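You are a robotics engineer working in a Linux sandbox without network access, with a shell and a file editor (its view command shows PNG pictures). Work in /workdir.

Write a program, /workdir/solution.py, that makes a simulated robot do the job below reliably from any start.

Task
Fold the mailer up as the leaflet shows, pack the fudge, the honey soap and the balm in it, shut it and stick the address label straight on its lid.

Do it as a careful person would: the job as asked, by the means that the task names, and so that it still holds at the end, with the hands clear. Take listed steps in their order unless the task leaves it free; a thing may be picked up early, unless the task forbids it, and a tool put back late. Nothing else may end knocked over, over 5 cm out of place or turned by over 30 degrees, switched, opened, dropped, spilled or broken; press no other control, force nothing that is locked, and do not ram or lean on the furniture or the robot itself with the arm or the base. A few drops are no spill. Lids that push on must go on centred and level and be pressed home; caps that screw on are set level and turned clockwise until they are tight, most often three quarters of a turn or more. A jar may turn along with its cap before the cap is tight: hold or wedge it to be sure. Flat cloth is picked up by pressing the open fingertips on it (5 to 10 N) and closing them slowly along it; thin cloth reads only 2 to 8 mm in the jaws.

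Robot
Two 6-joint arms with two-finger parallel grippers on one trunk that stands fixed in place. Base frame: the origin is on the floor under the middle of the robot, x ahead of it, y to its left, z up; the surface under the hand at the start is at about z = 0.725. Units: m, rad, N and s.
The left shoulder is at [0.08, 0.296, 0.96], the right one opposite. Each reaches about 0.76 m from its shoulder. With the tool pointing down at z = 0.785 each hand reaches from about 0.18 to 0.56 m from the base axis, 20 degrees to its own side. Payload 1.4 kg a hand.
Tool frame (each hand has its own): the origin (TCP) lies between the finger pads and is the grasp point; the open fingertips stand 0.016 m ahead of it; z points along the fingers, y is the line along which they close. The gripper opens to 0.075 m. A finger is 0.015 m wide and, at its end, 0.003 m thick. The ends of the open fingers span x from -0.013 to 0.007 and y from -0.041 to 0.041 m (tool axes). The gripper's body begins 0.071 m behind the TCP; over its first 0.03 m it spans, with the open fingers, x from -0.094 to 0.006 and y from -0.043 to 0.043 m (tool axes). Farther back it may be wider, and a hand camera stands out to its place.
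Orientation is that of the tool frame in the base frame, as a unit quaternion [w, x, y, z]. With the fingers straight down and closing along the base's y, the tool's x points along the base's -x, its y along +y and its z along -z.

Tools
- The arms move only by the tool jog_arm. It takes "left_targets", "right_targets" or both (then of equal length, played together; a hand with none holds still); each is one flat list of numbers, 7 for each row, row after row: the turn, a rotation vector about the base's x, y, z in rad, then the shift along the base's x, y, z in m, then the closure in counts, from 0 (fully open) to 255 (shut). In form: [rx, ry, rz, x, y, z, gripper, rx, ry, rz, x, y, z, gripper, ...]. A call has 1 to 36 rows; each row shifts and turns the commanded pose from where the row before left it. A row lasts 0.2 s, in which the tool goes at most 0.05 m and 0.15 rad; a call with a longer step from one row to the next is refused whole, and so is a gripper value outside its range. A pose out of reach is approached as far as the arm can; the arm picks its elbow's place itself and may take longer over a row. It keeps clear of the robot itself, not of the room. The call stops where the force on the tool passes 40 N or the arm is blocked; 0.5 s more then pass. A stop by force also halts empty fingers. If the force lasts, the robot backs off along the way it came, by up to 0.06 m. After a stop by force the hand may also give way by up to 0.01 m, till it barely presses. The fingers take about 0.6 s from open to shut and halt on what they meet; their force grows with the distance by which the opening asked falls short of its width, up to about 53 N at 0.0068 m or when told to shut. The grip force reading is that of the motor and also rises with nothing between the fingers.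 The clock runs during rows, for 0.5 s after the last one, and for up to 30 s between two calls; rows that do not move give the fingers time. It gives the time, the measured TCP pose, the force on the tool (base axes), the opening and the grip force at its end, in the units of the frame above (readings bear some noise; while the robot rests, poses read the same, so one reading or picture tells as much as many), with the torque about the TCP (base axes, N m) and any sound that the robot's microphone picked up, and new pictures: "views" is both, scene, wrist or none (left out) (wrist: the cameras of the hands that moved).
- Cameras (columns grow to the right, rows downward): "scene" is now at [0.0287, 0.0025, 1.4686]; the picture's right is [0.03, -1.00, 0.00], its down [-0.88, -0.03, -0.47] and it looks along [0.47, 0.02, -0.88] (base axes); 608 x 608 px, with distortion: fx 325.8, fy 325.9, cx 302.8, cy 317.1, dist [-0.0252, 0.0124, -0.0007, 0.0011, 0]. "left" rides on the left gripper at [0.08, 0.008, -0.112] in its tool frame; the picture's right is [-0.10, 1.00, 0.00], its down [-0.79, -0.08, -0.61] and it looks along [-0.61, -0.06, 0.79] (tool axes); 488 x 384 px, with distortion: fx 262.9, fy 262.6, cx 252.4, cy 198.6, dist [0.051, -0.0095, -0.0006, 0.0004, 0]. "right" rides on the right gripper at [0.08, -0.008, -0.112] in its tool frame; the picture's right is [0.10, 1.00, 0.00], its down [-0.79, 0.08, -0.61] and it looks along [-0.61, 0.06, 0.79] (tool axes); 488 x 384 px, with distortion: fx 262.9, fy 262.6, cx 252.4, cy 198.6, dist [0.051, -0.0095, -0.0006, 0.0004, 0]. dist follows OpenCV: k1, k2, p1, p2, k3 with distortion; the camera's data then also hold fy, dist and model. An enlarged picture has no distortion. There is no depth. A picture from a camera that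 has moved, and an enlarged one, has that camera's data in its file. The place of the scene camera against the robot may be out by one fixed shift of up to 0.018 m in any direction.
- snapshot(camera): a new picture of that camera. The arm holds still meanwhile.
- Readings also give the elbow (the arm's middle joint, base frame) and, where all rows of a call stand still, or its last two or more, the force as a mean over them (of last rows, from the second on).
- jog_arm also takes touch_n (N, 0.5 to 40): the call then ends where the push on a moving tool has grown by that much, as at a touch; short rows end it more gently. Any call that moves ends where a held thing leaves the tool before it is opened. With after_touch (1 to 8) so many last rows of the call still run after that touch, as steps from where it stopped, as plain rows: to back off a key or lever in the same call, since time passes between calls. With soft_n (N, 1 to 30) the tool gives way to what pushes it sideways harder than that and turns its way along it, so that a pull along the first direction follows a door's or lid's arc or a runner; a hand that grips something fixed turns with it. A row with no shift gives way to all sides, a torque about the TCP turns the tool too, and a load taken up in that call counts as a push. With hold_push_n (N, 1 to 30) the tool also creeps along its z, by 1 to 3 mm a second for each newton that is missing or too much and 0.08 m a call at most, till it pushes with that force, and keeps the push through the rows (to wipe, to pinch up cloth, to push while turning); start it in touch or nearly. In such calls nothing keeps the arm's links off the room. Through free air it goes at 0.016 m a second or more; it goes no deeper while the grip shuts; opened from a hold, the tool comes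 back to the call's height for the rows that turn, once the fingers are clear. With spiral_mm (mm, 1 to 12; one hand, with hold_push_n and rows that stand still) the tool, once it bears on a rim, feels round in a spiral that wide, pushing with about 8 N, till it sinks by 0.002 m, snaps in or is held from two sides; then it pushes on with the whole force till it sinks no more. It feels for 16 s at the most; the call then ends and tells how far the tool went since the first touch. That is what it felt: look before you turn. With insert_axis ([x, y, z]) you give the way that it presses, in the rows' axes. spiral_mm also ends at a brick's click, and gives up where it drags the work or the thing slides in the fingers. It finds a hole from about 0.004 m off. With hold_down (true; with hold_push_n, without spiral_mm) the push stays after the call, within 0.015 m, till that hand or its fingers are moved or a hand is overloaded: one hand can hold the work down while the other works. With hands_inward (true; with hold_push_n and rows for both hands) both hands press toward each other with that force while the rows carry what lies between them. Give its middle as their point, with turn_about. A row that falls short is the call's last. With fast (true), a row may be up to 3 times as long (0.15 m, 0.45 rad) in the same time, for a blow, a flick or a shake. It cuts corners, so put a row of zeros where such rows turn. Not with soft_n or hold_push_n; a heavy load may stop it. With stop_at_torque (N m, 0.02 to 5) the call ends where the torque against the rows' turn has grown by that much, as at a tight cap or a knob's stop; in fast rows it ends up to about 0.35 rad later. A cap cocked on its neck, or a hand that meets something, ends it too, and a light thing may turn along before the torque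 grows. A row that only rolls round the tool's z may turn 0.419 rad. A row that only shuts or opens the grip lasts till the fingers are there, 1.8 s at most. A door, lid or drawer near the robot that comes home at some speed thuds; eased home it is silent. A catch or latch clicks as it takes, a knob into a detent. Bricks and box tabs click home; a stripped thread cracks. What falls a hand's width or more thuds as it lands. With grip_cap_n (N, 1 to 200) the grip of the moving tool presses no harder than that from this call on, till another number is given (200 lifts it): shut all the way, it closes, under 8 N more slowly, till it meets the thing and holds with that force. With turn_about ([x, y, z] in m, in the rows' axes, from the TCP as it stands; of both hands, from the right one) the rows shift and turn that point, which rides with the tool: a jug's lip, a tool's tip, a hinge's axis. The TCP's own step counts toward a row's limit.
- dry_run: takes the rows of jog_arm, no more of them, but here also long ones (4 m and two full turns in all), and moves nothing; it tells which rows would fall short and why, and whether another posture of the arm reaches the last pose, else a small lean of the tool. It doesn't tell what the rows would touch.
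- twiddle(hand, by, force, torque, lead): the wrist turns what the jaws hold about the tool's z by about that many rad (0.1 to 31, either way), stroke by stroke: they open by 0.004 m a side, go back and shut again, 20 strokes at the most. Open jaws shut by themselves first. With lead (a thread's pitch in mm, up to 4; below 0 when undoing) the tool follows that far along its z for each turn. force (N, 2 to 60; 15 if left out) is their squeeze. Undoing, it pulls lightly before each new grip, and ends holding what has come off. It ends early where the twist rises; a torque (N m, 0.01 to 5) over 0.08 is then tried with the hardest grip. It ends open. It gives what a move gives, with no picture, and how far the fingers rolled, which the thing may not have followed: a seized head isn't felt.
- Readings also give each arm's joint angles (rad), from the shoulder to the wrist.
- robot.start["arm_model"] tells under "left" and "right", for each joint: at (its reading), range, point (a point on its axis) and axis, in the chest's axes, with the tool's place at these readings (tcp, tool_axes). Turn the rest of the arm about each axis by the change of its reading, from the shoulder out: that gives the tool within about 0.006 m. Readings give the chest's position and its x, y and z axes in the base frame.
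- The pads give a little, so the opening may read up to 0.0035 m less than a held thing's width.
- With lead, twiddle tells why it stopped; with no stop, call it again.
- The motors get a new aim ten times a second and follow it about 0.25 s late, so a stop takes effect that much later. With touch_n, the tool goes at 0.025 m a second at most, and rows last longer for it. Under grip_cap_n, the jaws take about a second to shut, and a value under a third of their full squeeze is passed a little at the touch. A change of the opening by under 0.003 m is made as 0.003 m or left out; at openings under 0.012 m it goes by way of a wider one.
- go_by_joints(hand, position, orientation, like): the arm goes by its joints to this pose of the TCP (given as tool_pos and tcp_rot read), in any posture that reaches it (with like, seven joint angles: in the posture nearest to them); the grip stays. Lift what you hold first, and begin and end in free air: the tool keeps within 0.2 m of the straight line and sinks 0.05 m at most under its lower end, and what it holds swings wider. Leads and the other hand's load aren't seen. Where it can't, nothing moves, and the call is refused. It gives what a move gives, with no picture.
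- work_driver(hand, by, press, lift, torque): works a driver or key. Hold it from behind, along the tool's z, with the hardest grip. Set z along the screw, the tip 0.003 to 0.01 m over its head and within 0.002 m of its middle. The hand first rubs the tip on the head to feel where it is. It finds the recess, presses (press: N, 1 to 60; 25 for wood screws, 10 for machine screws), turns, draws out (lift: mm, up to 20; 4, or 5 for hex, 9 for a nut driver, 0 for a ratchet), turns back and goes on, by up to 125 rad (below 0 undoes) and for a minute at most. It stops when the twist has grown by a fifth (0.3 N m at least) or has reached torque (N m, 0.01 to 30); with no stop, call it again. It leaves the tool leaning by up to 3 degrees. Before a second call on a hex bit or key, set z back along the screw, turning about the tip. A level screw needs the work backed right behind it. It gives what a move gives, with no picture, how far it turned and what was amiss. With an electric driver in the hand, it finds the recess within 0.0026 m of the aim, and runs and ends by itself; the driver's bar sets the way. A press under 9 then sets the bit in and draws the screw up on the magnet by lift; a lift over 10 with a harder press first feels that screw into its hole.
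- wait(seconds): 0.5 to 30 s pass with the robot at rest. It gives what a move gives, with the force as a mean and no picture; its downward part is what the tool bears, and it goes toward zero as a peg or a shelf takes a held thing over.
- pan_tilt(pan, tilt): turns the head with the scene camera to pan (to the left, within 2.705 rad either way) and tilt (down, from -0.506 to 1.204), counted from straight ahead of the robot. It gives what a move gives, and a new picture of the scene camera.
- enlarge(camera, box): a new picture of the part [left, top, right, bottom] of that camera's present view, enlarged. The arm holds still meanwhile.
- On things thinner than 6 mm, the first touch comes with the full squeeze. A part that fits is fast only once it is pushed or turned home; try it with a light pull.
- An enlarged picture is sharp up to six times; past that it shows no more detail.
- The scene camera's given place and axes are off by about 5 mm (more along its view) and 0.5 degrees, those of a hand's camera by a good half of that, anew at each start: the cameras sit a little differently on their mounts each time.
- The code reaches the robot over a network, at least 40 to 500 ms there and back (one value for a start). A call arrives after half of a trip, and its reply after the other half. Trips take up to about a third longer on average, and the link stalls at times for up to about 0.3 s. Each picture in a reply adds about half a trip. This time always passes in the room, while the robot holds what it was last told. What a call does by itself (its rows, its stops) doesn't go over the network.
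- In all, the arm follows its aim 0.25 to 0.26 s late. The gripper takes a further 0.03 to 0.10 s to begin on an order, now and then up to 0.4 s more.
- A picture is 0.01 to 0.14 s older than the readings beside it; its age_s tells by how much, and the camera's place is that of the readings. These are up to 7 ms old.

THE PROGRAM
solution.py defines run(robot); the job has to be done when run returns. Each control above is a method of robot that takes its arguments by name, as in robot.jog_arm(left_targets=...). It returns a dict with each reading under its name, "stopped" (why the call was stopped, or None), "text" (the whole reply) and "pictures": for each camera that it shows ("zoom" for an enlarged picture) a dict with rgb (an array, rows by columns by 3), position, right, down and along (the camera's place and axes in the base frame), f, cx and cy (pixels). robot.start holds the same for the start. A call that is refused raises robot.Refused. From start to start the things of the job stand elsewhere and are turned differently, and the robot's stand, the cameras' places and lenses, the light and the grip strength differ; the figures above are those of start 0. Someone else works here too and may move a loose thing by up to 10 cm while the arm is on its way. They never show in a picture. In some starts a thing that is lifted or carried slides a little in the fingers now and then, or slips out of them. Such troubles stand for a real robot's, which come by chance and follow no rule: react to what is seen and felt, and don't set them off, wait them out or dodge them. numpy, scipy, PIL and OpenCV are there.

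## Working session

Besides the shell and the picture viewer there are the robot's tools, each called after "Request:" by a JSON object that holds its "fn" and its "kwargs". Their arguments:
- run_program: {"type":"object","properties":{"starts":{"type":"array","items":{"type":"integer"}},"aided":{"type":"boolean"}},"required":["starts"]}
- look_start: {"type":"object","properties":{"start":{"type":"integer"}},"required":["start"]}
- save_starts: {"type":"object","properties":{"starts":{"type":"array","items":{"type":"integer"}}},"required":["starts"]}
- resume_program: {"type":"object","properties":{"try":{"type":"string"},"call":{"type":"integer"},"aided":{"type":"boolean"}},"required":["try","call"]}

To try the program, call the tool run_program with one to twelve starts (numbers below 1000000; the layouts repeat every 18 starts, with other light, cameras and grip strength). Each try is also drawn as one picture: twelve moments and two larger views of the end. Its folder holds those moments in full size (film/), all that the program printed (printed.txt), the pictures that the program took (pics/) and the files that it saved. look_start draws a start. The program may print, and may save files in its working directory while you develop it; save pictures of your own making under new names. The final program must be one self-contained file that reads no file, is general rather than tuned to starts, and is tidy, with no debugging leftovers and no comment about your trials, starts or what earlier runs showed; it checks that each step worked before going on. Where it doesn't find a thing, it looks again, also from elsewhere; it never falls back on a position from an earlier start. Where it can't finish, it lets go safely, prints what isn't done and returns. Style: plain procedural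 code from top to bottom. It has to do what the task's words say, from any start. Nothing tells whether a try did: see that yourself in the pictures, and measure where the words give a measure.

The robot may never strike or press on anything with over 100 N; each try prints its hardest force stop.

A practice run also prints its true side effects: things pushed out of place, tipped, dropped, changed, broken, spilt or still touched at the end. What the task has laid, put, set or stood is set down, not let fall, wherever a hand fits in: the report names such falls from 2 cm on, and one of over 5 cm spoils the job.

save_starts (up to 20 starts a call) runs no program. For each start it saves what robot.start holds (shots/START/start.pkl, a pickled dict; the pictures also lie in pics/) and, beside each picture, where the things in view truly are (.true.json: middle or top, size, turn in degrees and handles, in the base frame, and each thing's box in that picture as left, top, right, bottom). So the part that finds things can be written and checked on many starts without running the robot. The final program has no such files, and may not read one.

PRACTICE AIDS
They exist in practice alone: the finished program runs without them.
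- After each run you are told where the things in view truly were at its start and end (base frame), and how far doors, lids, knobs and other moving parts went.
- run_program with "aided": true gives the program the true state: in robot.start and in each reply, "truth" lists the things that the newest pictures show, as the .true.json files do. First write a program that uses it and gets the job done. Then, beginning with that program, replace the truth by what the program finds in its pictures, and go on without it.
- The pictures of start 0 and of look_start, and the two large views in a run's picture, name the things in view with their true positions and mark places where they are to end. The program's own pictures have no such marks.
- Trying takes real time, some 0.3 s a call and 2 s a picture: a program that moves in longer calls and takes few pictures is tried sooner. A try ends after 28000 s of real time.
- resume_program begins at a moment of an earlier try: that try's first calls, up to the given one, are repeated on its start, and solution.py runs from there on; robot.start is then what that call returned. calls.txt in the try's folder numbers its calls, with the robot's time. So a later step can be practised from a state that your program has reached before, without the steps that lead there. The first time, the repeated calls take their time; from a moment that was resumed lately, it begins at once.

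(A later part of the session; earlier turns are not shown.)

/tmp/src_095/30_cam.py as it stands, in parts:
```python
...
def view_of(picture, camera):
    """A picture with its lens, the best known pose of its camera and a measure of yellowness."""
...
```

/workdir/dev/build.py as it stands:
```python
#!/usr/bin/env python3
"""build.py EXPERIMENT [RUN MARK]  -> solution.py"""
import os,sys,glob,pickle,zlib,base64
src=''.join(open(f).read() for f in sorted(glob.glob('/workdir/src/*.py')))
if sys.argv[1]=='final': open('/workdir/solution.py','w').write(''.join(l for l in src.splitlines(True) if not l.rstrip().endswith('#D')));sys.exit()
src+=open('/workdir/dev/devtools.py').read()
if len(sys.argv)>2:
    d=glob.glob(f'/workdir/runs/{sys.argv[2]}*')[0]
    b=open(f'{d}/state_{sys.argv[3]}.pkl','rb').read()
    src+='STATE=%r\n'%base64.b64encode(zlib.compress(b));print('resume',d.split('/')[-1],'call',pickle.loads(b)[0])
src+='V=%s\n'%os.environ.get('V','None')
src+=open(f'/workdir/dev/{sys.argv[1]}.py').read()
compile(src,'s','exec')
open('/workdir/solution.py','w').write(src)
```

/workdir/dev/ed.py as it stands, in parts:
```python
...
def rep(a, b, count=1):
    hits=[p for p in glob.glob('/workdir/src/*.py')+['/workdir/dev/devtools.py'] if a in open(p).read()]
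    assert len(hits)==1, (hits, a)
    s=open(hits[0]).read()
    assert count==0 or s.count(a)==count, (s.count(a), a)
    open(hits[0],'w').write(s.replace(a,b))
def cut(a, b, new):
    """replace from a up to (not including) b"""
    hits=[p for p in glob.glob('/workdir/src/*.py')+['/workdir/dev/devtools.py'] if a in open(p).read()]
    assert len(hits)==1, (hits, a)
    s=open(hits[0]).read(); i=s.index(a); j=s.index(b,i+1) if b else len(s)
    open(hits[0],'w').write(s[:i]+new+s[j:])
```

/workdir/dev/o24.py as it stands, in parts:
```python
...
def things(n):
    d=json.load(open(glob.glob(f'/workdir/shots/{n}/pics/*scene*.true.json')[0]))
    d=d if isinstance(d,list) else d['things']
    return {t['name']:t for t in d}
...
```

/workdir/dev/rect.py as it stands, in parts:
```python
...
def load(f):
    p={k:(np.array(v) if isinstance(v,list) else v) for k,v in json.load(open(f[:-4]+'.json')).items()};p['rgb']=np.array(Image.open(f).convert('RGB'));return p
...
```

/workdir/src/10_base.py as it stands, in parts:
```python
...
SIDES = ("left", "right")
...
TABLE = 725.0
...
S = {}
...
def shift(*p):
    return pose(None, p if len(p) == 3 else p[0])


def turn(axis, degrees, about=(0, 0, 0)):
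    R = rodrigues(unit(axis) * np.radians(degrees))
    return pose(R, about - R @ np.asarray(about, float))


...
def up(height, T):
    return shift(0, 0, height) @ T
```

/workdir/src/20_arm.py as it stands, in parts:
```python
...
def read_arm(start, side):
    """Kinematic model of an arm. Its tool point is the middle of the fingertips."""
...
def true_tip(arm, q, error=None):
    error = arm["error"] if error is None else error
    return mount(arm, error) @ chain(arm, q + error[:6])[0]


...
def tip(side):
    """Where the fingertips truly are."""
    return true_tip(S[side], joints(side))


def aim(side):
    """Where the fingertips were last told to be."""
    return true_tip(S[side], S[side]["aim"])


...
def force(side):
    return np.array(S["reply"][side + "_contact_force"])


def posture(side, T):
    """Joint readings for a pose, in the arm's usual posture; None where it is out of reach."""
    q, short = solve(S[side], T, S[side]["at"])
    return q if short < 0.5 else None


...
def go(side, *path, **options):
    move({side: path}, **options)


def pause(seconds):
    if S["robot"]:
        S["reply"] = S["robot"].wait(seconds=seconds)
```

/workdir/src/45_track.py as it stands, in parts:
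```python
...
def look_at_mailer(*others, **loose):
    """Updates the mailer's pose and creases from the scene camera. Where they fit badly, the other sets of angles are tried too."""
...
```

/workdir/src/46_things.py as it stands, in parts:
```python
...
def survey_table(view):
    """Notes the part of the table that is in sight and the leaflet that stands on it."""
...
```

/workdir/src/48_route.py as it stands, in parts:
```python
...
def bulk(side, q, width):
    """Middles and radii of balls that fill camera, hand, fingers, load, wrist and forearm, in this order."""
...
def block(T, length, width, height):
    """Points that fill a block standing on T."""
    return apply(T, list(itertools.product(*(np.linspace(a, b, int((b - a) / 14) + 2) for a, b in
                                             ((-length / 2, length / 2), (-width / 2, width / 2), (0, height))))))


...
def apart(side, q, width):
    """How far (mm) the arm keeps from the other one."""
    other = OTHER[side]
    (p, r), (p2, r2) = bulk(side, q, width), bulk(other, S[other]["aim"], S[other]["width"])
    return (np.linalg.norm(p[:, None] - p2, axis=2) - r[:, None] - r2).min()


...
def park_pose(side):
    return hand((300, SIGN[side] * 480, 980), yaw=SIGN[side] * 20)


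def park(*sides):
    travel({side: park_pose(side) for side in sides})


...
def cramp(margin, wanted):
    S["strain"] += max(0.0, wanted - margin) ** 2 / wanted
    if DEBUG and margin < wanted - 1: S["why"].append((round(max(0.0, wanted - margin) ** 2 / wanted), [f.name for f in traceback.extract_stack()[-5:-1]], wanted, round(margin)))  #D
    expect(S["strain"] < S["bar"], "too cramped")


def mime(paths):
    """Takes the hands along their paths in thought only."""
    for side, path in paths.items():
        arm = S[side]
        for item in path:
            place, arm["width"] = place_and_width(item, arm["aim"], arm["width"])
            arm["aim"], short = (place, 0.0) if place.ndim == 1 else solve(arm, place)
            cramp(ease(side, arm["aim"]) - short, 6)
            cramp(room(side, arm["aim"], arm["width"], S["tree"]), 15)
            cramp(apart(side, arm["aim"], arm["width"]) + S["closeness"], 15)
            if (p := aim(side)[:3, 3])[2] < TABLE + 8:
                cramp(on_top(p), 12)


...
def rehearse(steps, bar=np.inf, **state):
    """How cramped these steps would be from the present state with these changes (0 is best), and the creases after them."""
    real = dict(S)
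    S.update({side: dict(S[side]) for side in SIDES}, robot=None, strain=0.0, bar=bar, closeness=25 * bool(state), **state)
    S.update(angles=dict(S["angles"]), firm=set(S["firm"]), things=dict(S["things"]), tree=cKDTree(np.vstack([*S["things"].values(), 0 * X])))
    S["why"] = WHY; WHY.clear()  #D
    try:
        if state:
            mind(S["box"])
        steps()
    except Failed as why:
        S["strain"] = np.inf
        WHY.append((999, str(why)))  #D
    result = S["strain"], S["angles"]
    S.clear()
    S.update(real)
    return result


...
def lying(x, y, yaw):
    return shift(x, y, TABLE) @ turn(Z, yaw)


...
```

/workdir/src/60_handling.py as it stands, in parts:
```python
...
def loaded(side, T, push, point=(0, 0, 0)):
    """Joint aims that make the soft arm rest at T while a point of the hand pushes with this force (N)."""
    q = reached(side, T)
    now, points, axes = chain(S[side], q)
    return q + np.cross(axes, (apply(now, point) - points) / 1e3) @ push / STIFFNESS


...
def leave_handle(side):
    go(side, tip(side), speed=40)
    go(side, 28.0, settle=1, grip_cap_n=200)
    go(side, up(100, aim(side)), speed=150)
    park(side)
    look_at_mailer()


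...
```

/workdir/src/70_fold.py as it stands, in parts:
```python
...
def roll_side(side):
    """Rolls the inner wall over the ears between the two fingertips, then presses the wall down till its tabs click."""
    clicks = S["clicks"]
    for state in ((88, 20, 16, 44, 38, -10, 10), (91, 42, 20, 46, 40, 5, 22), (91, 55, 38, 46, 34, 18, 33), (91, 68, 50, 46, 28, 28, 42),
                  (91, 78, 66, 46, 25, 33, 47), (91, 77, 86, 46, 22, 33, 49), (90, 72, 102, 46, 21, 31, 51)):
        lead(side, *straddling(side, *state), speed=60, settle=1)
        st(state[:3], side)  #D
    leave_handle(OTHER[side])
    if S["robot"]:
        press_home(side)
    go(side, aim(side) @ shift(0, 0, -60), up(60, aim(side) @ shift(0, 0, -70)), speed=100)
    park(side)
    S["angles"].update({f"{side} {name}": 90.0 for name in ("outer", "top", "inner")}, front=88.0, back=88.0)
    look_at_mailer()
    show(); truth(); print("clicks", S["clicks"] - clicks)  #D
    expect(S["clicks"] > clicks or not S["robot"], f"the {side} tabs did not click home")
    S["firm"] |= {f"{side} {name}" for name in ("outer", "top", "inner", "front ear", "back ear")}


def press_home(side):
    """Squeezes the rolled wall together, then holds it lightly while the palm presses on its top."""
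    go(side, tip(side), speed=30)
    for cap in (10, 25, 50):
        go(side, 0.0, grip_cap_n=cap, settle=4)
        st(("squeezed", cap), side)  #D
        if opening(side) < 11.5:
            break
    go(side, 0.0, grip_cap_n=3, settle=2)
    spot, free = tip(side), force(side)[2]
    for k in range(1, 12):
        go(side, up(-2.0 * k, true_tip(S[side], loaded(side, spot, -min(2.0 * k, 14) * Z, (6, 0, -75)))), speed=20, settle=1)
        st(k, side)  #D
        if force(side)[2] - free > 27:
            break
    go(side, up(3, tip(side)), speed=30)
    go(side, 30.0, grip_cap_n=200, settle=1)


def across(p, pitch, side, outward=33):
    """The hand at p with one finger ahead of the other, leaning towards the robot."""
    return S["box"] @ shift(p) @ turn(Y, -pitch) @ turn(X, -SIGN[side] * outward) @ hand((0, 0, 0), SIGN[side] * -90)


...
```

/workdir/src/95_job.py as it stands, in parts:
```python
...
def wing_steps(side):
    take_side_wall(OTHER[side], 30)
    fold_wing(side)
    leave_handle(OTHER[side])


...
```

```bash
cd /workdir && cat dev/off.py | cut -c1-220; cat dev/o31.py | cut -c1-220; cat dev/ed.py; python dev/o24.py | head -18 | cut -c1-220
```

```text
"""offline: exec this to get the source, arms of start 0 and clearance checks"""
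import sys,pickle,json,glob
exec(''.join(open(f).read() for f in sorted(glob.glob('/workdir/src/*.py'))))
np.set_printoptions(precision=1, suppress=True, linewidth=220)
_st=pickle.load(open('/workdir/shots/0/start.pkl','rb'))
for _s in SIDES: S[_s]=read_arm(_st,_s)
def line(a,b,r,step=8):
    a,b=vec(*a),vec(*b);n=int(np.linalg.norm(b-a)/step)+2
    return [(*(a+(b-a)*t),r) for t in np.linspace(0,1,n)]
def hand_balls(w):
    out={}
    for nm,sg in(('fA',-1),('fB',1)):
        P=[]
        for h in list(range(1,30,4))+list(range(30,75,6)):
            t=np.interp(h,[0,15,28,42,58,68],[3,5,8,13,19,24]);xb=np.interp(h,[0,20,40,60,70],[-4,-24,-42,-62,-95])
            for y in(1,t-1): P+=line((6,sg*(w/2+y),-h),(xb+1,sg*(w/2+y),-h),1,6)
        out[nm]=np.array(P)
    hw=max(43,w/2+24);P=[]
    for y in np.linspace(-43+12,43-12,6):P+=line((-88,y,-88),(-6,y,-88),12)
    for sg in(-1,1):P+=line((-93,sg*(hw-7),-78),(-1,sg*(hw-7),-78),7)
    out['plate']=np.array(P)
    out['motor']=np.array(line((-44,0,-110),(-44,0,-185),31)+line((-82,0,-105),(-82,0,-115),15))
    out['cam']=np.array(line((-15,0,-139),(86,0,-135),5)+[(86,0,-135,18)])
    return out
def balls(side,q,w):
    T,pts,ax=chain(S[side],q)
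    out={k:np.c_[apply(T,v[:,:3]),v[:,3]] for k,v in hand_balls(w).items()}
    c=apply(T,(-44,0,-183));o=-ax[4]
    out['wrist']=np.array(line(c+30*o,c+62*o,35)+line(c+45*o,pts[3],38))
    out['fore']=np.array(line(pts[3],pts[2],40,15));out['upper']=np.array(line(pts[2],pts[1],42,15))
    return out
def poly_dist(P,poly):
    a=poly;b=np.roll(poly,-1,0);d=b-a
    t=np.clip(((P[:,None]-a)*d).sum(2)/((d*d).sum(1)+1e-9),0,1)
    dist=np.linalg.norm(P[:,None]-(a+t[...,None]*d),axis=2).min(1)
    cross=((a[:,1]>P[:,None,1])!=(b[:,1]>P[:,None,1]))&(P[:,None,0]<a[:,0]+(P[:,None,1]-a[:,1])*d[:,0]/(d[:,1]+1e-9))
    return np.where(cross.sum(1)%2==1,0,dist)
MARG={'cam':15,'plate':9,'motor':15,'fA':17,'fB':17,'wrist':0,'fore':0}
def gaps(side,T,w,box,angles,skip=(),other=None,q0=None):
    q,e=solve(S[side],T,S[side]['at'] if q0 is None else q0)
    if e>1: return {'UNREACH':-e},q
    lo,hi=S[side]['range'].T;m=np.degrees(np.minimum(q-lo,hi-q))
    G={f'j{m.argmin()+1}':m.min()}
    B=balls(side,q,w)
    P=np.vstack([v for k,v in B.items() if k not in('upper',)]);names=np.array(sum([[k]*len(v) for k,v in B.items() if k!='upper'],[]))
    fing=(names=='fA')|(names=='fB')
    def put(tag,d):
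        i=d.argmin();G[f'{names[i]}-{tag}']=d[i]
    put('table',P[:,2]-P[:,3]-TABLE+fing*15)
    put('robot',np.hypot(np.maximum(P[:,0]-151,0),np.maximum(np.abs(P[:,2]-827)-20,0))-P[:,3]-np.array([MARG[k] for k in names]))
    for nm in PANELS if angles is not None else ():
        L=apply(inv(box@panel_pose(nm,angles)),P[:,:3])
        d=np.hypot(poly_dist(L[:,:2],PANELS[nm][3]),np.maximum(np.abs(L[:,2]-1.5)-1.5,0))-P[:,3]
        put(nm,d+fing*(100 if nm in skip else 5))
    if other is not None:
        os_=OTHER[side];key=other[0].tobytes()
        if key not in _oc:
            qo,_=solve(S[os_],other[0],S[os_]['at']);O=balls(os_,qo,other[1]);_oc[key]=(np.vstack(list(O.values())),sum([[k]*len(v) for k,v in O.items()],[]))
        O,on_=_oc[key]
        D=cdist(P[:,:3],O[:,:3])-P[:,None,3]-O[None,:,3];i,j=np.unravel_index(D.argmin(),D.shape)
        G[f'{names[i]}/{on_[j]}']=D[i,j]-OM
    return G,q
_oc={};OM=15
from scipy.spatial.distance import cdist
def report(side,T,w,box,angles,skip=(),other=None,margin=15,q0=None):
    G,q=gaps(side,T,w,box,angles,skip,other,q0)
    return ', '.join(f'{k} {v:.0f}' for i,(k,v) in enumerate(sorted(G.items(),key=lambda kv:kv[1])) if v<margin or i==0),q
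exec(open('dev/off.py').read())
O=[pickle.load(open(f,'rb')) for f in sorted(glob.glob('runs/094*/survey.pkl'))]
def torque(arm,q):
    T,p,ax=chain(arm,q)
    M=[(apply(T,(-35,0,-110)),1.0,6),(p[4],0.4,4),((p[2]+p[3])/2,1.0,3),((p[1]+p[2])/2,1.2,2)]
    return np.array([sum(ax[i]@np.cross((c-p[i])/1e3,(0,0,-9.8*m)) for c,m,n in M if i<n) for i in range(6)])
spread = np.r_[[0.04] * 6, [0.012] * 3, 25, 25, 6, [0.005] * 3, 2.5,2.5,4]
slack = np.diag([0.002] * 3 + [0.6] * 3) ** 2
A=[];R=[];G=[]
for o in O:
  for side in SIDES:
    arm=o['S'][side];V=arm['views']
    W=[np.linalg.inv(np.linalg.cholesky(2*np.linalg.inv(H)+slack)) for _,_,H in V];tq=[torque(arm,q) for q,_,_ in V]
    def res(x):
        out=[]
        for (q,T,_),w,t in zip(V,W,tq):
            D=inv(T)@true_eye(arm,q+np.r_[0,x[18:23]*t[1:]]+np.r_[0,0,0,x[23:26]*np.tanh(t[3:]/0.1)],x[:18]);r=w@np.r_[rotvec(D),D[:3,3]]
            out.append(r)
        return np.array(out)
    x=np.r_[arm['error'],np.zeros(8)];tr=1/np.sqrt(1+(np.linalg.norm(res(x),axis=1,keepdims=True)/5)**4)
    f=lambda x:np.r_[(tr*res(x)).ravel(),x[:18]/spread]
    r=f(x);J=np.stack([(f(x+1e-5*d)-r)/1e-5 for d in np.eye(26)],1)
    P=np.eye(len(r))-J[:,:18]@np.linalg.pinv(J[:,:18]);G.append(P@J[:,18:]);R.append(P@r)
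print('torque range',np.min(tq,0),np.max(tq,0))
np.set_printoptions(precision=2)
G=np.vstack(G);R=np.concatenate(R)
for cols in([0,1,2,3,4],[0,1,2,3,4,5,6,7],[0,1,2],[2,3]):
    g=G[:,cols];k=np.linalg.lstsq(g,-R,rcond=None)[0]
    print(cols,'chi2 %.0f -> %.0f'%(R@R,((R+g@k)**2).sum()),1e3*k,'+-',1e3*np.sqrt(np.diag(np.linalg.inv(g.T@g))))
"""tiny edit helper: from ed import rep"""
import glob
def rep(a, b, count=1):
    hits=[p for p in glob.glob('/workdir/src/*.py')+['/workdir/dev/devtools.py'] if a in open(p).read()]
    assert len(hits)==1, (hits, a)
    s=open(hits[0]).read()
    assert count==0 or s.count(a)==count, (s.count(a), a)
    open(hits[0],'w').write(s.replace(a,b))
def cut(a, b, new):
    """replace from a up to (not including) b"""
    hits=[p for p in glob.glob('/workdir/src/*.py')+['/workdir/dev/devtools.py'] if a in open(p).read()]
    assert len(hits)==1, (hits, a)
    s=open(hits[0]).read(); i=s.index(a); j=s.index(b,i+1) if b else len(s)
    open(hits[0],'w').write(s[:i]+new+s[j:])
0 mailer [406. -31.] 0.0 label [ 464. -336.] -33.0 fudge [550 192] 158  soap [380 367] -55 balm [502 295] 175
1 mailer [337.  -8.] -25.0 label [ 413. -265.] -17.0 fudge [491 413] 173  soap [326 395] 41 balm [422 311] -79
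2 mailer [371. -30.] 20.0 label [ 325. -293.] -32.0 fudge [318 319] 156  soap [419 416] 41 balm [516 304] -77
3 mailer [ 273. -121.] -7.0 label [ 340. -417.] -28.0 fudge [429 136] -81  soap [207 241] 128 balm [360 410] 176
4 mailer [419.  44.] -5.0 label [ 572. -241.] 29.0 fudge [510 509] 154  soap [605 284] 11 balm [405 397] 101
5 mailer [306. -28.] -30.0 label [ 359. -339.] -20.0 fudge [445 267] 16  soap [288 272] 141 balm [500 152] 79
6 mailer [248.  53.] -12.0 label [ 489. -233.] -26.0 fudge [497 289] -84  soap [257 349] 101 balm [320 455] 98
7 mailer [317. -15.] 2.0 label [ 557. -433.] 36.0 fudge [572 225] -130  soap [409 222] 0 balm [288 313] -154
8 mailer [393.  75.] -26.0 label [ 494. -265.] -31.0 fudge [512 471] -160  soap [350 381] -101 balm [550 348] 62
9 mailer [238. 126.] -17.0 label [ 390. -190.] -34.0 fudge [485 291] -143  soap [392 468] -57 balm [295 441] 144
10 mailer [356.  37.] 3.0 label [ 521. -294.] -21.0 fudge [516 345] 92  soap [426 271] 115 balm [246 252] 143
11 mailer [336. -63.] 9.0 label [ 537. -329.] 15.0 fudge [367 269] 179  soap [537 207] -98 balm [405 376] -27
12 mailer [326.  -1.] 9.0 label [ 389. -358.] 37.0 fudge [499 432] 77  soap [437 315] 29 balm [325 306] -103
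13 mailer [360. -66.] 25.0 label [ 426. -395.] 14.0 fudge [376 374] -60  soap [568 225] 23 balm [228 334] 83
14 mailer [ 449. -126.] 14.0 label [ 586. -429.] 15.0 fudge [533 338] -161  soap [599 113] -142 balm [445 208] 59
15 mailer [299.  44.] -16.0 label [ 301. -318.] 33.0 fudge [525 278] -86  soap [402 307] -36 balm [206 425] 22
16 mailer [351.  -7.] -25.0 label [ 371. -367.] 16.0 fudge [506 278] 34  soap [253 307] 83 balm [331 482] 98
17 mailer [371.  65.] -16.0 label [ 368. -361.] 2.0 fudge [630 260] 62  soap [499 432] 93 balm [287 353] 31
```

```bash
cd /workdir && cat src/46_things.py | cut -c1-200; sed -n 1,200p src/30_cam.py | cut -c1-200
```

```text
# ---------------------------------------------------------------- finding the other things

THINGS = {  # colour, length, width, height of the top face, thickness of what has that colour
    "fudge": ("purple", 89, 47, 18, 18), "soap": ("green", 68, 43, 18, 18), "balm": ("white", 43, 43, 18, 0), "label": ("white", 85, 60, 75, 0)}
GRID = np.arange(100, 901, 2.0), np.arange(-700, 701, 2.0)


def colour(view, name):
    """How much (0 to 1) each pixel has this colour. White is judged against the table's brightness."""
    if name not in view:
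        r, g, b = np.log(cv2.GaussianBlur(view["rgb"], (0, 0), 0.6) + 4).transpose(2, 0, 1)
        red, blue = r - g, b - g
        teal = np.minimum(-red - 0.15, blue + 0.2) / 0.1
        dim = np.median(r[teal > 0.5]) if np.mean(teal > 0.5) > 0.02 else np.percentile(r, 20)
        view.update(purple=(np.minimum(red + 0.15, blue) - 0.1) / 0.12, green=(np.minimum(-red, -blue) - 0.08) / 0.15, teal=teal,
                    white=np.minimum((r - dim - 0.45) / 0.45, (0.38 - np.maximum(np.abs(red), np.abs(blue))) / 0.15))
    return np.clip(view[name], 0, 1)


def shape_of(name):
    _, length, width, top, thick = THINGS[name]
    around = np.radians(np.arange(0, 360, 15))
    outline = np.c_[np.cos(around), np.sin(around)] if length == width else np.array([(1, 1), (1, -1), (-1, -1), (-1, 1)])
    return np.array([(*p, w) for p in outline * (length / 2, width / 2) for w in (top, top - thick)])


def contrast(view, image, points, band):
    """How much more of the colour lies just inside the outline of these points than just outside it."""
    hull = cv2.convexHull(project(view, points).astype(np.float32))[:, 0]
    sides = np.roll(hull, -1, 0) - hull
    lengths = np.linalg.norm(sides, axis=1) + 1e-6
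    spots = (hull + sides * np.linspace(0.08, 0.92, 9)[:, None, None, None]
             + (sides[:, ::-1] * (1, -1) / lengths[:, None]) * band * vec(-1, -0.4, 0.4, 1)[:, None, None])
    return np.nan_to_num(vec(0.5, 0.5, -0.5, -0.5) @ sample(image, spots)).mean(0) @ lengths / lengths.sum()


def fit_thing(view, name, T, steps=(8, 4, 2, 1, 0.4)):
    """Shifts and turns a thing from T till its outline matches; gives the quality of the match and the pose.

    A hand's camera is near enough to tell its distance as well.
    """
    shape, image = shape_of(name), colour(view, THINGS[name][0])
    scale = np.linalg.norm(np.diff(project(view, apply(T, [(0, 0, 18), (0, 1, 18)])), axis=0))
    for step in steps:
        def rated(T):
            return contrast(view, image, apply(T, shape), max(1.5, 1.5 * step * scale, 1.5 * scale)), T

        axes = [X, Y] + [unit(apply(inv(T), view["pose"][:3, 3]) - shape.mean(0))] * (view["camera"] != "scene" and step < 4)
        tries = [shift(s * step * axis) for s in (1, -1) for axis in axes] + [turn(Z, s * 1.5 * step) for s in (1, -1) if name != "balm"]
        best = max((rated(T @ turn(Z, a)) for a in range(0, 180 if step == 8 and name != "balm" else 1, 15)), key=lambda found: found[0])
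        while (better := max((rated(best[1] @ D) for D in tries), key=lambda found: found[0]))[0] > best[0] + 1e-4:
            best = better
        T = best[1]
    return best


def spot_thing(view, name):
    """The best match for a thing anywhere in a picture; None where there is none."""
    tint, length, width, top, _ = THINGS[name]
    image = colour(view, tint)
    r = np.hypot(*np.meshgrid(*[np.arange(-70, 71, 2.0)] * 2))
    inner, outer = r < width / 2, np.abs(r - np.hypot(length, width * (length != width)) / 2 - 11) < 5
    flat = from_above(view, image, shift(0, 0, TABLE + top), *GRID)
    score = cv2.filter2D(flat, -1, (inner / inner.sum() - outer / outer.sum()).astype(np.float32))
    found = []
    while len(found) < 3 and score.max() > 0.3:
        i, j = np.unravel_index(score.argmax(), score.shape)
        found.append(fit_thing(view, name, shift(GRID[0][i], GRID[1][j], TABLE)))
        cv2.circle(score, (int(j), int(i)), 25, 0, -1)
    quality, T = max(found, key=lambda found: found[0], default=(0, None))
    return T if quality > 0.5 else None


def outlines(view, image):
    """Convex outlines on the table of the patches that have a colour, the largest first."""
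    flat = from_above(view, image, shift(0, 0, TABLE), *GRID)
    flat = cv2.morphologyEx((flat > 0.5).astype(np.uint8), cv2.MORPH_OPEN, np.ones((5, 5), np.uint8))
    patches = sorted(cv2.findContours(flat, cv2.RETR_EXTERNAL, cv2.CHAIN_APPROX_SIMPLE)[0], key=cv2.contourArea, reverse=True)
    return [np.c_[GRID[0][p[:, 0, 1]], GRID[1][p[:, 0, 0]]].astype(np.float32) for p in patches if cv2.contourArea(p) > 1500]


def survey_table(view):
    """Notes the part of the table that is in sight and the leaflet that stands on it."""
    S["table"] = cv2.convexHull(np.vstack(outlines(view, colour(view, "teal"))))
    for patch in outlines(view, colour(view, "white")):
        if abs(patch[:, 1].mean()) < 400 and patch[:, 0].mean() > 550:
            hull = cv2.approxPolyDP(cv2.convexHull(patch), 6, True)[:, 0]
            a, b = max(zip(hull, np.roll(hull, -1, 0)), key=lambda e: abs(e[0][1] - e[1][1]) - 1.5 * (e[0][0] + e[1][0]))
            foot = shift(*(a + b) / 2, TABLE) @ turn(Z, wrap(np.degrees(np.arctan2(*(b - a)[::-1])) - 90, 180))
            S["things"]["leaflet"] = block(foot @ turn(Y, 12), 0, np.linalg.norm(b - a), 280)
            return


# ---------------------------------------------------------------- cameras

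def given_camera(picture):
    axes = np.stack([picture["right"], picture["down"], picture["along"]], 1)
    return pose(squared_up(axes), 1e3 * np.array(picture["position"]))


def view_of(picture, camera):
    """A picture with its lens, the best known pose of its camera and a measure of yellowness."""
    rgb = picture["rgb"][..., :3].astype(np.float32)
    view = {"rgb": rgb, "camera": camera, "f": vec(picture["f"], picture.get("fy") or picture["f"]),
            "centre": vec(picture["cx"], picture["cy"]), "dist": picture.get("dist"),
            "yellow": (np.minimum(rgb[..., 0], rgb[..., 1]) - rgb[..., 2]) / (rgb.sum(-1) + 20)}
    if camera == "scene":
        view["pose"] = S["scene"] @ given_camera(picture)
    else:
        view["joints"] = joints(camera)
        view["pose"] = true_eye(S[camera], view["joints"])
    return view


def snapshot(camera):
    return view_of(S["robot"].snapshot(camera=camera)["pictures"][camera], camera)


def close_up(points, margin=10.0):
    """An enlarged scene picture that holds these points."""
    spots = project(S["overview"], points)
    middle, half = (spots.max(0) + spots.min(0)) / 2, max(51, (spots.max(0) - spots.min(0)).max() / 2 + margin)
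    size = S["overview"]["rgb"].shape[0]
    half = min(half, size / 2 - 1)
    middle = np.clip(middle, half, size - 1 - half)
    box = [int(v) for v in (*(middle - half), *(middle + half))]
    return view_of(S["robot"].enlarge(camera="scene", box=box)["pictures"]["zoom"], "scene")


def project(view, points, camera_pose=None):
    c = apply(inv(view["pose"] if camera_pose is None else camera_pose), points)
    depth = np.maximum(c[..., 2], 1.0)
    x, y = c[..., 0] / depth, c[..., 1] / depth
    if view["dist"] is not None:
        k1, k2, p1, p2, k3 = view["dist"]
        r2 = np.minimum(x * x + y * y, 3.0)
        k = 1 + r2 * (k1 + r2 * (k2 + r2 * k3))
        x, y = x * k + 2 * p1 * x * y + p2 * (r2 + 2 * x * x), y * k + p1 * (r2 + 2 * y * y) + 2 * p2 * x * y
    return np.stack([x, y], -1) * view["f"] + view["centre"]


def sample(image, spots, order=1):
    return map_coordinates(image, [spots[..., 1], spots[..., 0]], order=order, mode="constant")


def from_above(view, image, frame, xs, ys):
    """The image as it lies on the x-y plane of a frame: rows go with xs, columns with ys."""
    x, y = np.meshgrid(xs, ys, indexing="ij")
    spots = project(view, apply(frame, np.stack([x, y, 0 * x], -1))).astype(np.float32)
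    return cv2.remap(image, spots[..., 0], spots[..., 1], cv2.INTER_LINEAR)


def unhidden(view):
    """1 where the picture shows the room, 0 at its rim and behind the shut fingers of its own hand."""
    mask = np.zeros(view["rgb"].shape[:2], np.uint8)
    mask[3:-3, 3:-3] = 1
    if view["camera"] != "scene":
        own = [(235, 148), (210, 200), (165, 250), (160, 275), (90, 285), (90, 384), (445, 384), (445, 285),
               (345, 270), (335, 240), (290, 195), (270, 148)]
        cv2.fillPoly(mask, [np.array(own)], 0)
    return mask
```

```bash
cd /workdir && cat dev/o24.py | cut -c1-200; ls runs/094*/survey.pkl; nproc; cat src/40_blank.py | cut -c1-200; grep -E "FAILED|SHORT|stop|place|Refused" runs/099_start{3,6,9}/log.txt | cut -c1-330
```

```text
exec(open('/workdir/dev/off.py').read())
def things(n):
    d=json.load(open(glob.glob(f'/workdir/shots/{n}/pics/*scene*.true.json')[0]))
    d=d if isinstance(d,list) else d['things']
    return {t['name']:t for t in d}
def pinch(L,al,be,flip):
    return L@shift(-32,0,0)@turn(Y,al)@turn(Z,be)@turn(X,90*flip)@hand((0,0,0),0,90)
shut={n:90.0 for n in PANELS}
if __name__=="__main__":
  Ls=[]
  for n in range(18):
    t=things(n); l=t.get('address label'); m=t['mailer']
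    if l is None: print(n,'no label'); continue
    L=shift(1e3*np.array(l['centre']))@turn(Z,l['yaw']+90); Ls.append(L)
    print(n,'mailer',np.round(1e3*np.array(m['centre'][:2])),m['yaw']+90,'label',L[:2,3],l['yaw']+90, *[f"{k[-5:]} {np.round(1e3*np.array(t[k]['centre'][:2])).astype(int)} {t[k]['yaw']:.0f}" for k in 
  for flip in (1,-1):
    for al in (15,30,45):
      row=[]
      for be in (-60,-30,0,30,45,60,75,90):
        ok=sum(min(gaps("right",pinch(L,al,be,flip),20,None,None)[0].values())>3 for L in Ls)
        pl=''.join('+' if min(gaps("right",pinch(shift(x,y-18,TABLE+68),al,be,flip),0,None,None)[0].values())>3 else '-' for x,y in((380,-20),(430,-20),(480,-20),(430,60),(430,-100)))
        row.append(f"{be}:{ok:2d}{pl}")
      print(flip,al,*row)
runs/094_start11/survey.pkl
runs/094_start4/survey.pkl
runs/094_start5/survey.pkl
runs/094_start6/survey.pkl
runs/094_start7/survey.pkl
runs/094_start8/survey.pkl
runs/094_start9/survey.pkl
2


# ---------------------------------------------------------------- the flat blank, and calibration against it

RIM = [  # free edges of the left half, clockwise as seen from above
    [(-118.7, 10.5), (-118.7, 90.3)],
    [(-116.9, 90.3), (-115.0, 117.8), (-101.8, 142.3), (-63.6, 142.3), (-59.8, 138.6)],
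    [(-57.9, 145), (-57.9, 157)],
    [(-53.8, 158), (-50.9, 224.0), (-42, 224.0)], [(-18, 224.0), (18, 224.0)], [(42, 224.0), (50.9, 224.0), (53.8, 158)],
    [(57.9, 157), (57.9, 145)],
    [(59.8, 138.6), (63.6, 142.3), (101.8, 142.3), (115.3, 117.8), (116.8, 95)],
    [(126.6, 99.2), (133.8, 109.6), (143.9, 119), (156, 127.8), (169.2, 136.3), (203.8, 136.3), (222.7, 83.6)],
    [(231, 77.6), (266, 77.6), (275, 75.2), (282.8, 68), (286, 60), (286, 0)],
]
SLOTS = [[(u, 84.6), (u + 24, 84.6), (u + 24, 89.4), (u, 89.4), (u, 84.6)] for u in (-42, 18)]


def edge_points(lines, spacing=3.0):
    """Points along the edges of both halves of the blank's top face, with their outward normals."""
    points, normals = [], []
    for line in lines:
        for a, b in zip(np.array(line[:-1], float), np.array(line[1:], float)):
            count = max(1, int(np.linalg.norm(b - a) / spacing))
            du, dv = unit(b - a)
            for u, v in a + np.outer((np.arange(count) + 0.5) / count, b - a):
                points += [(u, v, CARD), (u, -v, CARD)]
                normals += [(-dv, du, 0), (-dv, -du, 0)]
    return np.array(points), np.array(normals)


def find_edges(view, points, normals, tangents, reach, camera_pose=None):
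    """Looks across each model edge for the step from card to background.

    Gives the spots found, the edges' normals in the picture and which of them were found.
    """
    spots = project(view, points, camera_pose)
    along = unit(project(view, points + tangents, camera_pose) - spots + 1e-9)
    across = np.stack([-along[:, 1], along[:, 0]], 1)
    across *= np.sign(((project(view, points + normals, camera_pose) - spots) * across).sum(1))[:, None]
    s = np.arange(-reach - 2, reach + 2.01, 0.5)
    lines = spots[:, None] + across[:, None] * s[None, :, None]
    warmth = sample(view["rgb"][..., 0] - view["rgb"][..., 2], lines)
    yellow, free = sample(view["yellow"], lines), sample(unhidden(view), lines, 0)
    step, s = warmth[:, 2:-6] - warmth[:, 6:-2], s[4:-4]
    valid = step * (yellow[:, :-8] > 0.15) * (yellow[:, 8:] < 0.1) * free[:, :-8] * free[:, 8:]
    best = (np.minimum(valid, 60) * np.exp(-0.5 * (s / reach) ** 2) if reach > 6 else valid).argmax(1)
    each, inner = np.arange(len(best)), np.clip(best, 1, len(s) - 2)
    a, b, c = (step[each, inner + k] for k in (-1, 0, 1))
    offset = s[inner] + 0.5 * np.clip(0.5 * (a - c) / np.minimum(a - 2 * b + c, -1e-3), -1, 1)
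    return spots + across * offset[:, None], across, (valid[each, best] > 15) & (best == inner)


def locate_camera(view, blank, reaches=(40, 30, 20, 12, 8, 5, 3, 3)):
    """The camera's pose from the outline of the flat blank, with its weight matrix; None if it does not fit."""
    points, normals = edge_points(RIM + SLOTS)
    points, normals = apply(blank, points), normals @ blank[:3, :3].T
    tangents, T = np.cross(normals, Z), view["pose"]
    for reach in reaches:
        spots, across, found = find_edges(view, points, normals, tangents, reach, T)
        if found.sum() < 60:
            return None
        stiff = vec(55, 55, 55, 0.3, 0.3, 0.3) * reach if reach > 6 else np.full(6, 1e-3)
        for _ in range(3):
            def miss(x):
                return ((project(view, points[found], T @ twist(x)) - spots[found]) * across[found]).sum(1)
            r = miss(np.zeros(6))
            weight = 1 / np.sqrt(1 + (r / max(0.5, (reach - 2) / 4)) ** 2)
            x, H = gauss_newton(lambda x: np.r_[weight * miss(x), stiff * x], np.zeros(6), [1e-5] * 3 + [1e-2] * 3, 1)
            T = T @ twist(x)
    return (T, H) if np.mean(np.abs(r) < 1.0) > 0.75 else None


def blank_mask(us, vs):
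    half = np.array([p for line in RIM for p in line])
    outline = np.vstack([half, half[::-1] * [1, -1]])
    mask = np.zeros((len(us), len(vs)), np.float32)
    cells = np.stack([(outline[:, 1] - vs[0]) / (vs[1] - vs[0]), (outline[:, 0] - us[0]) / (us[1] - us[0])], 1)
    cv2.fillPoly(mask, [np.round(cells * 16).astype(np.int32)], 1.0, shift=4)
    return mask


def search_blank(view):
    """The flat blank's pose on the table, by trying its shape in every direction; None if it is not in sight."""
    us, vs = np.arange(-150, 316, 4.0), np.arange(-256, 257, 4.0)
    shape = 2 * blank_mask(us, vs) - 1
    card = (view["yellow"] > 0.17).astype(np.float32)
    xs = np.arange(-600, 601, 4.0)
    best = (0.0, None)
    for angle in range(-90, 91, 3):
        frame = shift(400, 0, TABLE) @ turn(Z, angle)
        score = cv2.matchTemplate(from_above(view, card, frame @ shift(0, 0, CARD), xs, xs), shape, cv2.TM_CCORR)
        i, j = np.unravel_index(score.argmax(), score.shape)
        if score[i, j] > best[0]:
            best = (score[i, j], frame @ shift(xs[i] - us[0], xs[j] - vs[0], 0))
    return best[1] if best[0] > 0.6 * (shape > 0).sum() else None


def fit_arm(side):
    """Joint offsets, mount error and camera error that explain the hand camera's views of the blank."""
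    arm = S[side]
    spread = np.r_[[0.04] * 6, [0.012] * 3, 25, 25, 6, [0.005] * 3, [2.5] * 3]
    slack = np.diag([0.002] * 3 + [0.6] * 3) ** 2
    weights = [np.linalg.inv(np.linalg.cholesky(2 * np.linalg.inv(H) + slack)) for _, _, H in arm["views"]]

    def misses(error):
        deltas = [inv(T) @ true_eye(arm, q, error) for q, T, _ in arm["views"]]
        return np.array([W @ np.r_[rotvec(D), D[:3, 3]] for W, D in zip(weights, deltas)])

    trust = np.ones((len(weights), 1))
    for _ in range(3):
        arm["error"], _ = gauss_newton(lambda e: np.r_[(trust * misses(e)).ravel(), e / spread], arm["error"], spread * 1e-3, 2)
        sizes = np.linalg.norm(misses(arm["error"]), axis=1, keepdims=True)
        trust = 1 / np.sqrt(1 + (sizes / 5) ** 2)
    return sizes.ravel()
runs/099_start3/log.txt:   [SHORT] 43 right row 11 (row 11: the arm would meet the robot's body; short by 0.004 m and 0.122 rad)
runs/099_start3/log.txt:FAILED calibrate it found no way there; nothing moved
runs/099_start3/log.txt:   [SHORT] 84 right row 11 (row 11: the arm would meet the robot's body; short by 0.005 m and 0.122 rad)
runs/099_start3/log.txt:FAILED calibrate it found no way there; nothing moved
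runs/099_start6/log.txt:  place back_wall_steps [310.3 -15.6   3. ] 4.7 38 [(2, ['travel', 'go', 'move', 'mime'], 6, 2), (2, ['travel', 'go', 'move', 'mime'], 6, 2)]
runs/099_start6/log.txt:  place tray_steps [378.3  57.4   0. ] 88.5 30 [(27, ['fold_ear', 'go', 'move', 'mime'], 15, -5), (18, ['roll_side', 'go', 'move', 'mime'], 6, -4), (16, ['roll_side', 'go', 'move', 'mime'], 6, -4), (6, ['raise_front_wall', 'lead', 'move', 'mime'], 15, 5)]
runs/099_start6/log.txt:   [stop] 271 stopped in row 5 (right hand): the force on the tool passed its limit at 46 N (the readings are from after the stop); the commanded pose is now the me
runs/099_start6/log.txt:FAILED rears stopped in row 5 (right hand): the force on the tool passed its limit at 46 N (the readings are from after the stop); the commanded pose is now the measured one
runs/099_start6/log.txt:   [stop] 304 stopped in row 6 (right hand): the force on the tool passed its limit at 45 N (the readings are from after the stop); the commanded pose is now the me
runs/099_start6/log.txt:FAILED rears stopped in row 6 (right hand): the force on the tool passed its limit at 45 N (the readings are from after the stop); the commanded pose is now the measured one
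runs/099_start9/log.txt:  place back_wall_steps [292.5  51.    3. ] 11.4 30 [(4, ['lift_lid', 'lead', 'move', 'mime'], 6, 1), (1, ['raise_back_wall', 'ease_off', 'move', 'mime'], 6, 4), (1, ['raise_back_wall', 'ease_off', 'move', 'mime'], 6, 4), (1, ['hold', 'go', 'move', 'mime'], 6, 4)]
runs/099_start9/log.txt:  place tray_steps [392.5  88.    0. ] 819.9 38 [(60, ['fold_ear', 'go', 'move', 'mime'], 15, -15), (53, ['fold_ear', 'lead', 'move', 'mime'], 15, -13), (52, ['fold_ear', 'go', 'move', 'mime'], 15, -13), (45, ['fold_ear', 'lead', 'move', 'mime'], 15, -11)]
runs/099_start9/log.txt:   [SHORT] 149 right row 5 (row 5: the arm would meet the robot's body; short by 0.007 m and 0.017 rad)
runs/099_start9/log.txt:   [SHORT] 156 left  row 3 (row 3: joint 5 at its end (1 is at the shoulder); short by 0.008 m and 0.07 rad)
runs/099_start9/log.txt:   [SHORT] 158 left  row 1 (row 1: joint 5 at its end (1 is at the shoulder); short by 0.004 m and 0.07 rad)
runs/099_start9/log.txt:   [SHORT] 160 left  row 1 (row 1: joint 5 at its end (1 is at the shoulder); short by 0.023 m and 0.0 rad)
runs/099_start9/log.txt:   [SHORT] 162 left  row 1 (row 1: joint 5 at its end (1 is at the shoulder); short by 0.013 m and 0.105 rad)
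runs/099_start9/log.txt:FAILED back the back wall does not stand
runs/099_start9/log.txt:   [SHORT] 206 right row 5 (row 5: the arm would meet the robot's body; short by 0.005 m and 0.017 rad)
runs/099_start9/log.txt:   [SHORT] 212 left  row 3 (row 3: joint 5 at its end (1 is at the shoulder); short by 0.008 m and 0.07 rad)
runs/099_start9/log.txt:   [stop] 218 stopped in row 7 (left hand): the arm was blocked (forearm on something outside); the commanded pose is now the measured one
runs/099_start9/log.txt:FAILED back stopped in row 7 (left hand): the arm was blocked (forearm on something outside); the commanded pose is now the measured one
```

```bash
cd /workdir/dev && cp -r ../src /tmp/src_099 && python - <<'E'
from ed import *
rep('''            cramp(apart(side, arm["aim"], arm["width"]) + S["closeness"], 15)
''','''            cramp(apart(side, arm["aim"], arm["width"]) + S["closeness"], 15)
            S["swept"].append(np.c_[bulk(side, arm["aim"], arm["width"])])
''')
rep('''"""How cramped these steps would be from the present state with these changes (0 is best), and the creases after them."""''',
    '''"""How cramped these steps would be from the present state with these changes (0 is best), and balls that fill the arms' way."""''')
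rep("robot=None, strain=0.0, bar=bar,","robot=None, strain=0.0, swept=[], bar=bar,")
rep('''result = S["strain"], S["angles"]''','''result = S["strain"], S["swept"]''')
# the click
cut('def press_home(side):','def across(','''def press_home(side, clicks):
    """Leans the palm on the rolled wall's top, and squeezes and frees the wall by turns till its tabs are home in their slots."""
    def lean(load):
        nonlocal depth
        while force(side)[2] - free < load and force(side)[2] < 33 and depth < 30:
            depth += 1.5
            go(side, up(-depth, true_tip(S[side], loaded(side, spot, -min(depth, 14) * Z, (6, 0, -75)))), speed=20, settle=1)
            st(depth, side)  #D

    go(side, tip(side), speed=30)
    go(side, 0.0, grip_cap_n=10, settle=4)
    st("squeezed", side)  #D
    spot, free, depth = tip(side), force(side)[2], 0.0
    for cap in (10, 25, 50, 6, 50):
        go(side, 0.0, grip_cap_n=cap, settle=4)
        st(("squeezed", cap), side)  #D
        lean(18)
        go(side, 18.0, grip_cap_n=200, settle=2)
        st("freed", side)  #D
        lean(27)
        if S["clicks"] > clicks:
            break
    pause(2)
    st("home", side)  #D
    go(side, up(3, tip(side)), speed=30)


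''')
rep('''        press_home(side)
    go(side, aim(side) @ shift(0, 0, -60), up(60''','''        press_home(side, clicks)
    go(side, 50.0, settle=1)
    go(side, aim(side) @ shift(0, 0, -60), up(60''')
rep('''    go(side, up(100, aim(side)), speed=150)
    park(side)
    look_at_mailer()''','''    go(side, aim(side) @ shift(0, 0, -70), speed=150)
    park(side)
    look_at_mailer()''')
E
cat > /workdir/dev/o32.py <<'E'
exec(open('/workdir/dev/o24.py').read().split('if __name__')[0])
import traceback,time
DEBUG,WHY=1,[]
def truth(*a,**k):pass
st=show=photo=lab=goods=truth
_print=print
def print(*a,**k):
    if S.get("robot",1): _print(*a,**k)
def layout(n):
    s=pickle.load(open(f'/workdir/shots/{n}/start.pkl','rb'))
    S.clear(); S.update(robot=1,reply=s,scene=np.eye(4),angles={},firm=set(),things={},seen={},clicks=0,**{sd:read_arm(s,sd) for sd in SIDES})
    for sd in SIDES: S[sd]["aim"]=posture(sd,park_pose(sd))
    survey_table(view_of(s["pictures"]["scene"],"scene"))
    t=things(n); l=t['address label']; T=shift(*1e3*np.array(l['centre'][:2]),TABLE)@turn(Z,l['yaw']+90)
    S["things"].update(feeder=block(T @ shift(39, 0, 0), 116, 120, 75), label=block(T @ shift(-30, 0, 66), 25, 60, 9)); S["seen"]["label"]=T
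    S["box"]=lying(*1e3*np.array(t['mailer']['centre'][:2]),t['mailer']['yaw']+90)
    return t
A1={"back":80.,"lid":-25.,"left wing":28.}
A2={**A1,"front":82.,"back":66.}
A3={**A2,"right front ear":88.,"right back ear":88.}
A4={**A3,"left front ear":88.,"left back ear":88.,"front":88.,"back":88.,**{f"left {n}":90. for n in("outer","top","inner")}}
A5={**A4,**{f"right {n}":90. for n in("outer","top","inner")}}
A6={**A5,"lid":-20.,"tuck":78.}
A7={**A6,"right wing":93.,"lid":-15.}
A8={**A7,"left wing":93.}
STAGES={"back":(back_wall_steps,{}),"front":(raise_front_wall,A1),"rears":(right_ear_steps,A2),"lside":(left_side_steps,A3),"rside":(right_side_steps,A4),
 "pack":(over_tray,A5),"tuck":(tuck_steps,A5),"rwing":(lambda:wing_steps("right"),A6),"lwing":(lambda:wing_steps("left"),A7),"shut":(lid_steps,A8)}
if __name__=="__main__":
    layout(0); S["things"]={}; S["table"]=np.array([[[0,-900]],[[1000,-900]],[[1000,900]],[[0,900]]],np.float32)
    out={}
    for name in sys.argv[1:]:
        steps,A=STAGES[name]; t0=time.time()
        for p in itertools.product(range(280,461,20),range(-60,181,30),(-30,-15,0,15,30)):
            c,sw=rehearse(steps,80,box=lying(*p),angles=A)
            if c<80: out[p]=(c,np.vstack(sw).astype(np.float32))
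        pickle.dump(out,open(f'/tmp/map_{name}.pkl','wb')); print(name,len(out),time.time()-t0); out={}
E
cd /workdir; (python dev/o32.py back front rears pack tuck > /tmp/m1.txt 2>&1 &) ; (python dev/o32.py lside rside rwing lwing shut > /tmp/m2.txt 2>&1 &); V='(None,1)' python dev/build.py a; sleep 20; cat /tmp/m1.txt /tmp/m2.txt
```

```text
(no output)
```

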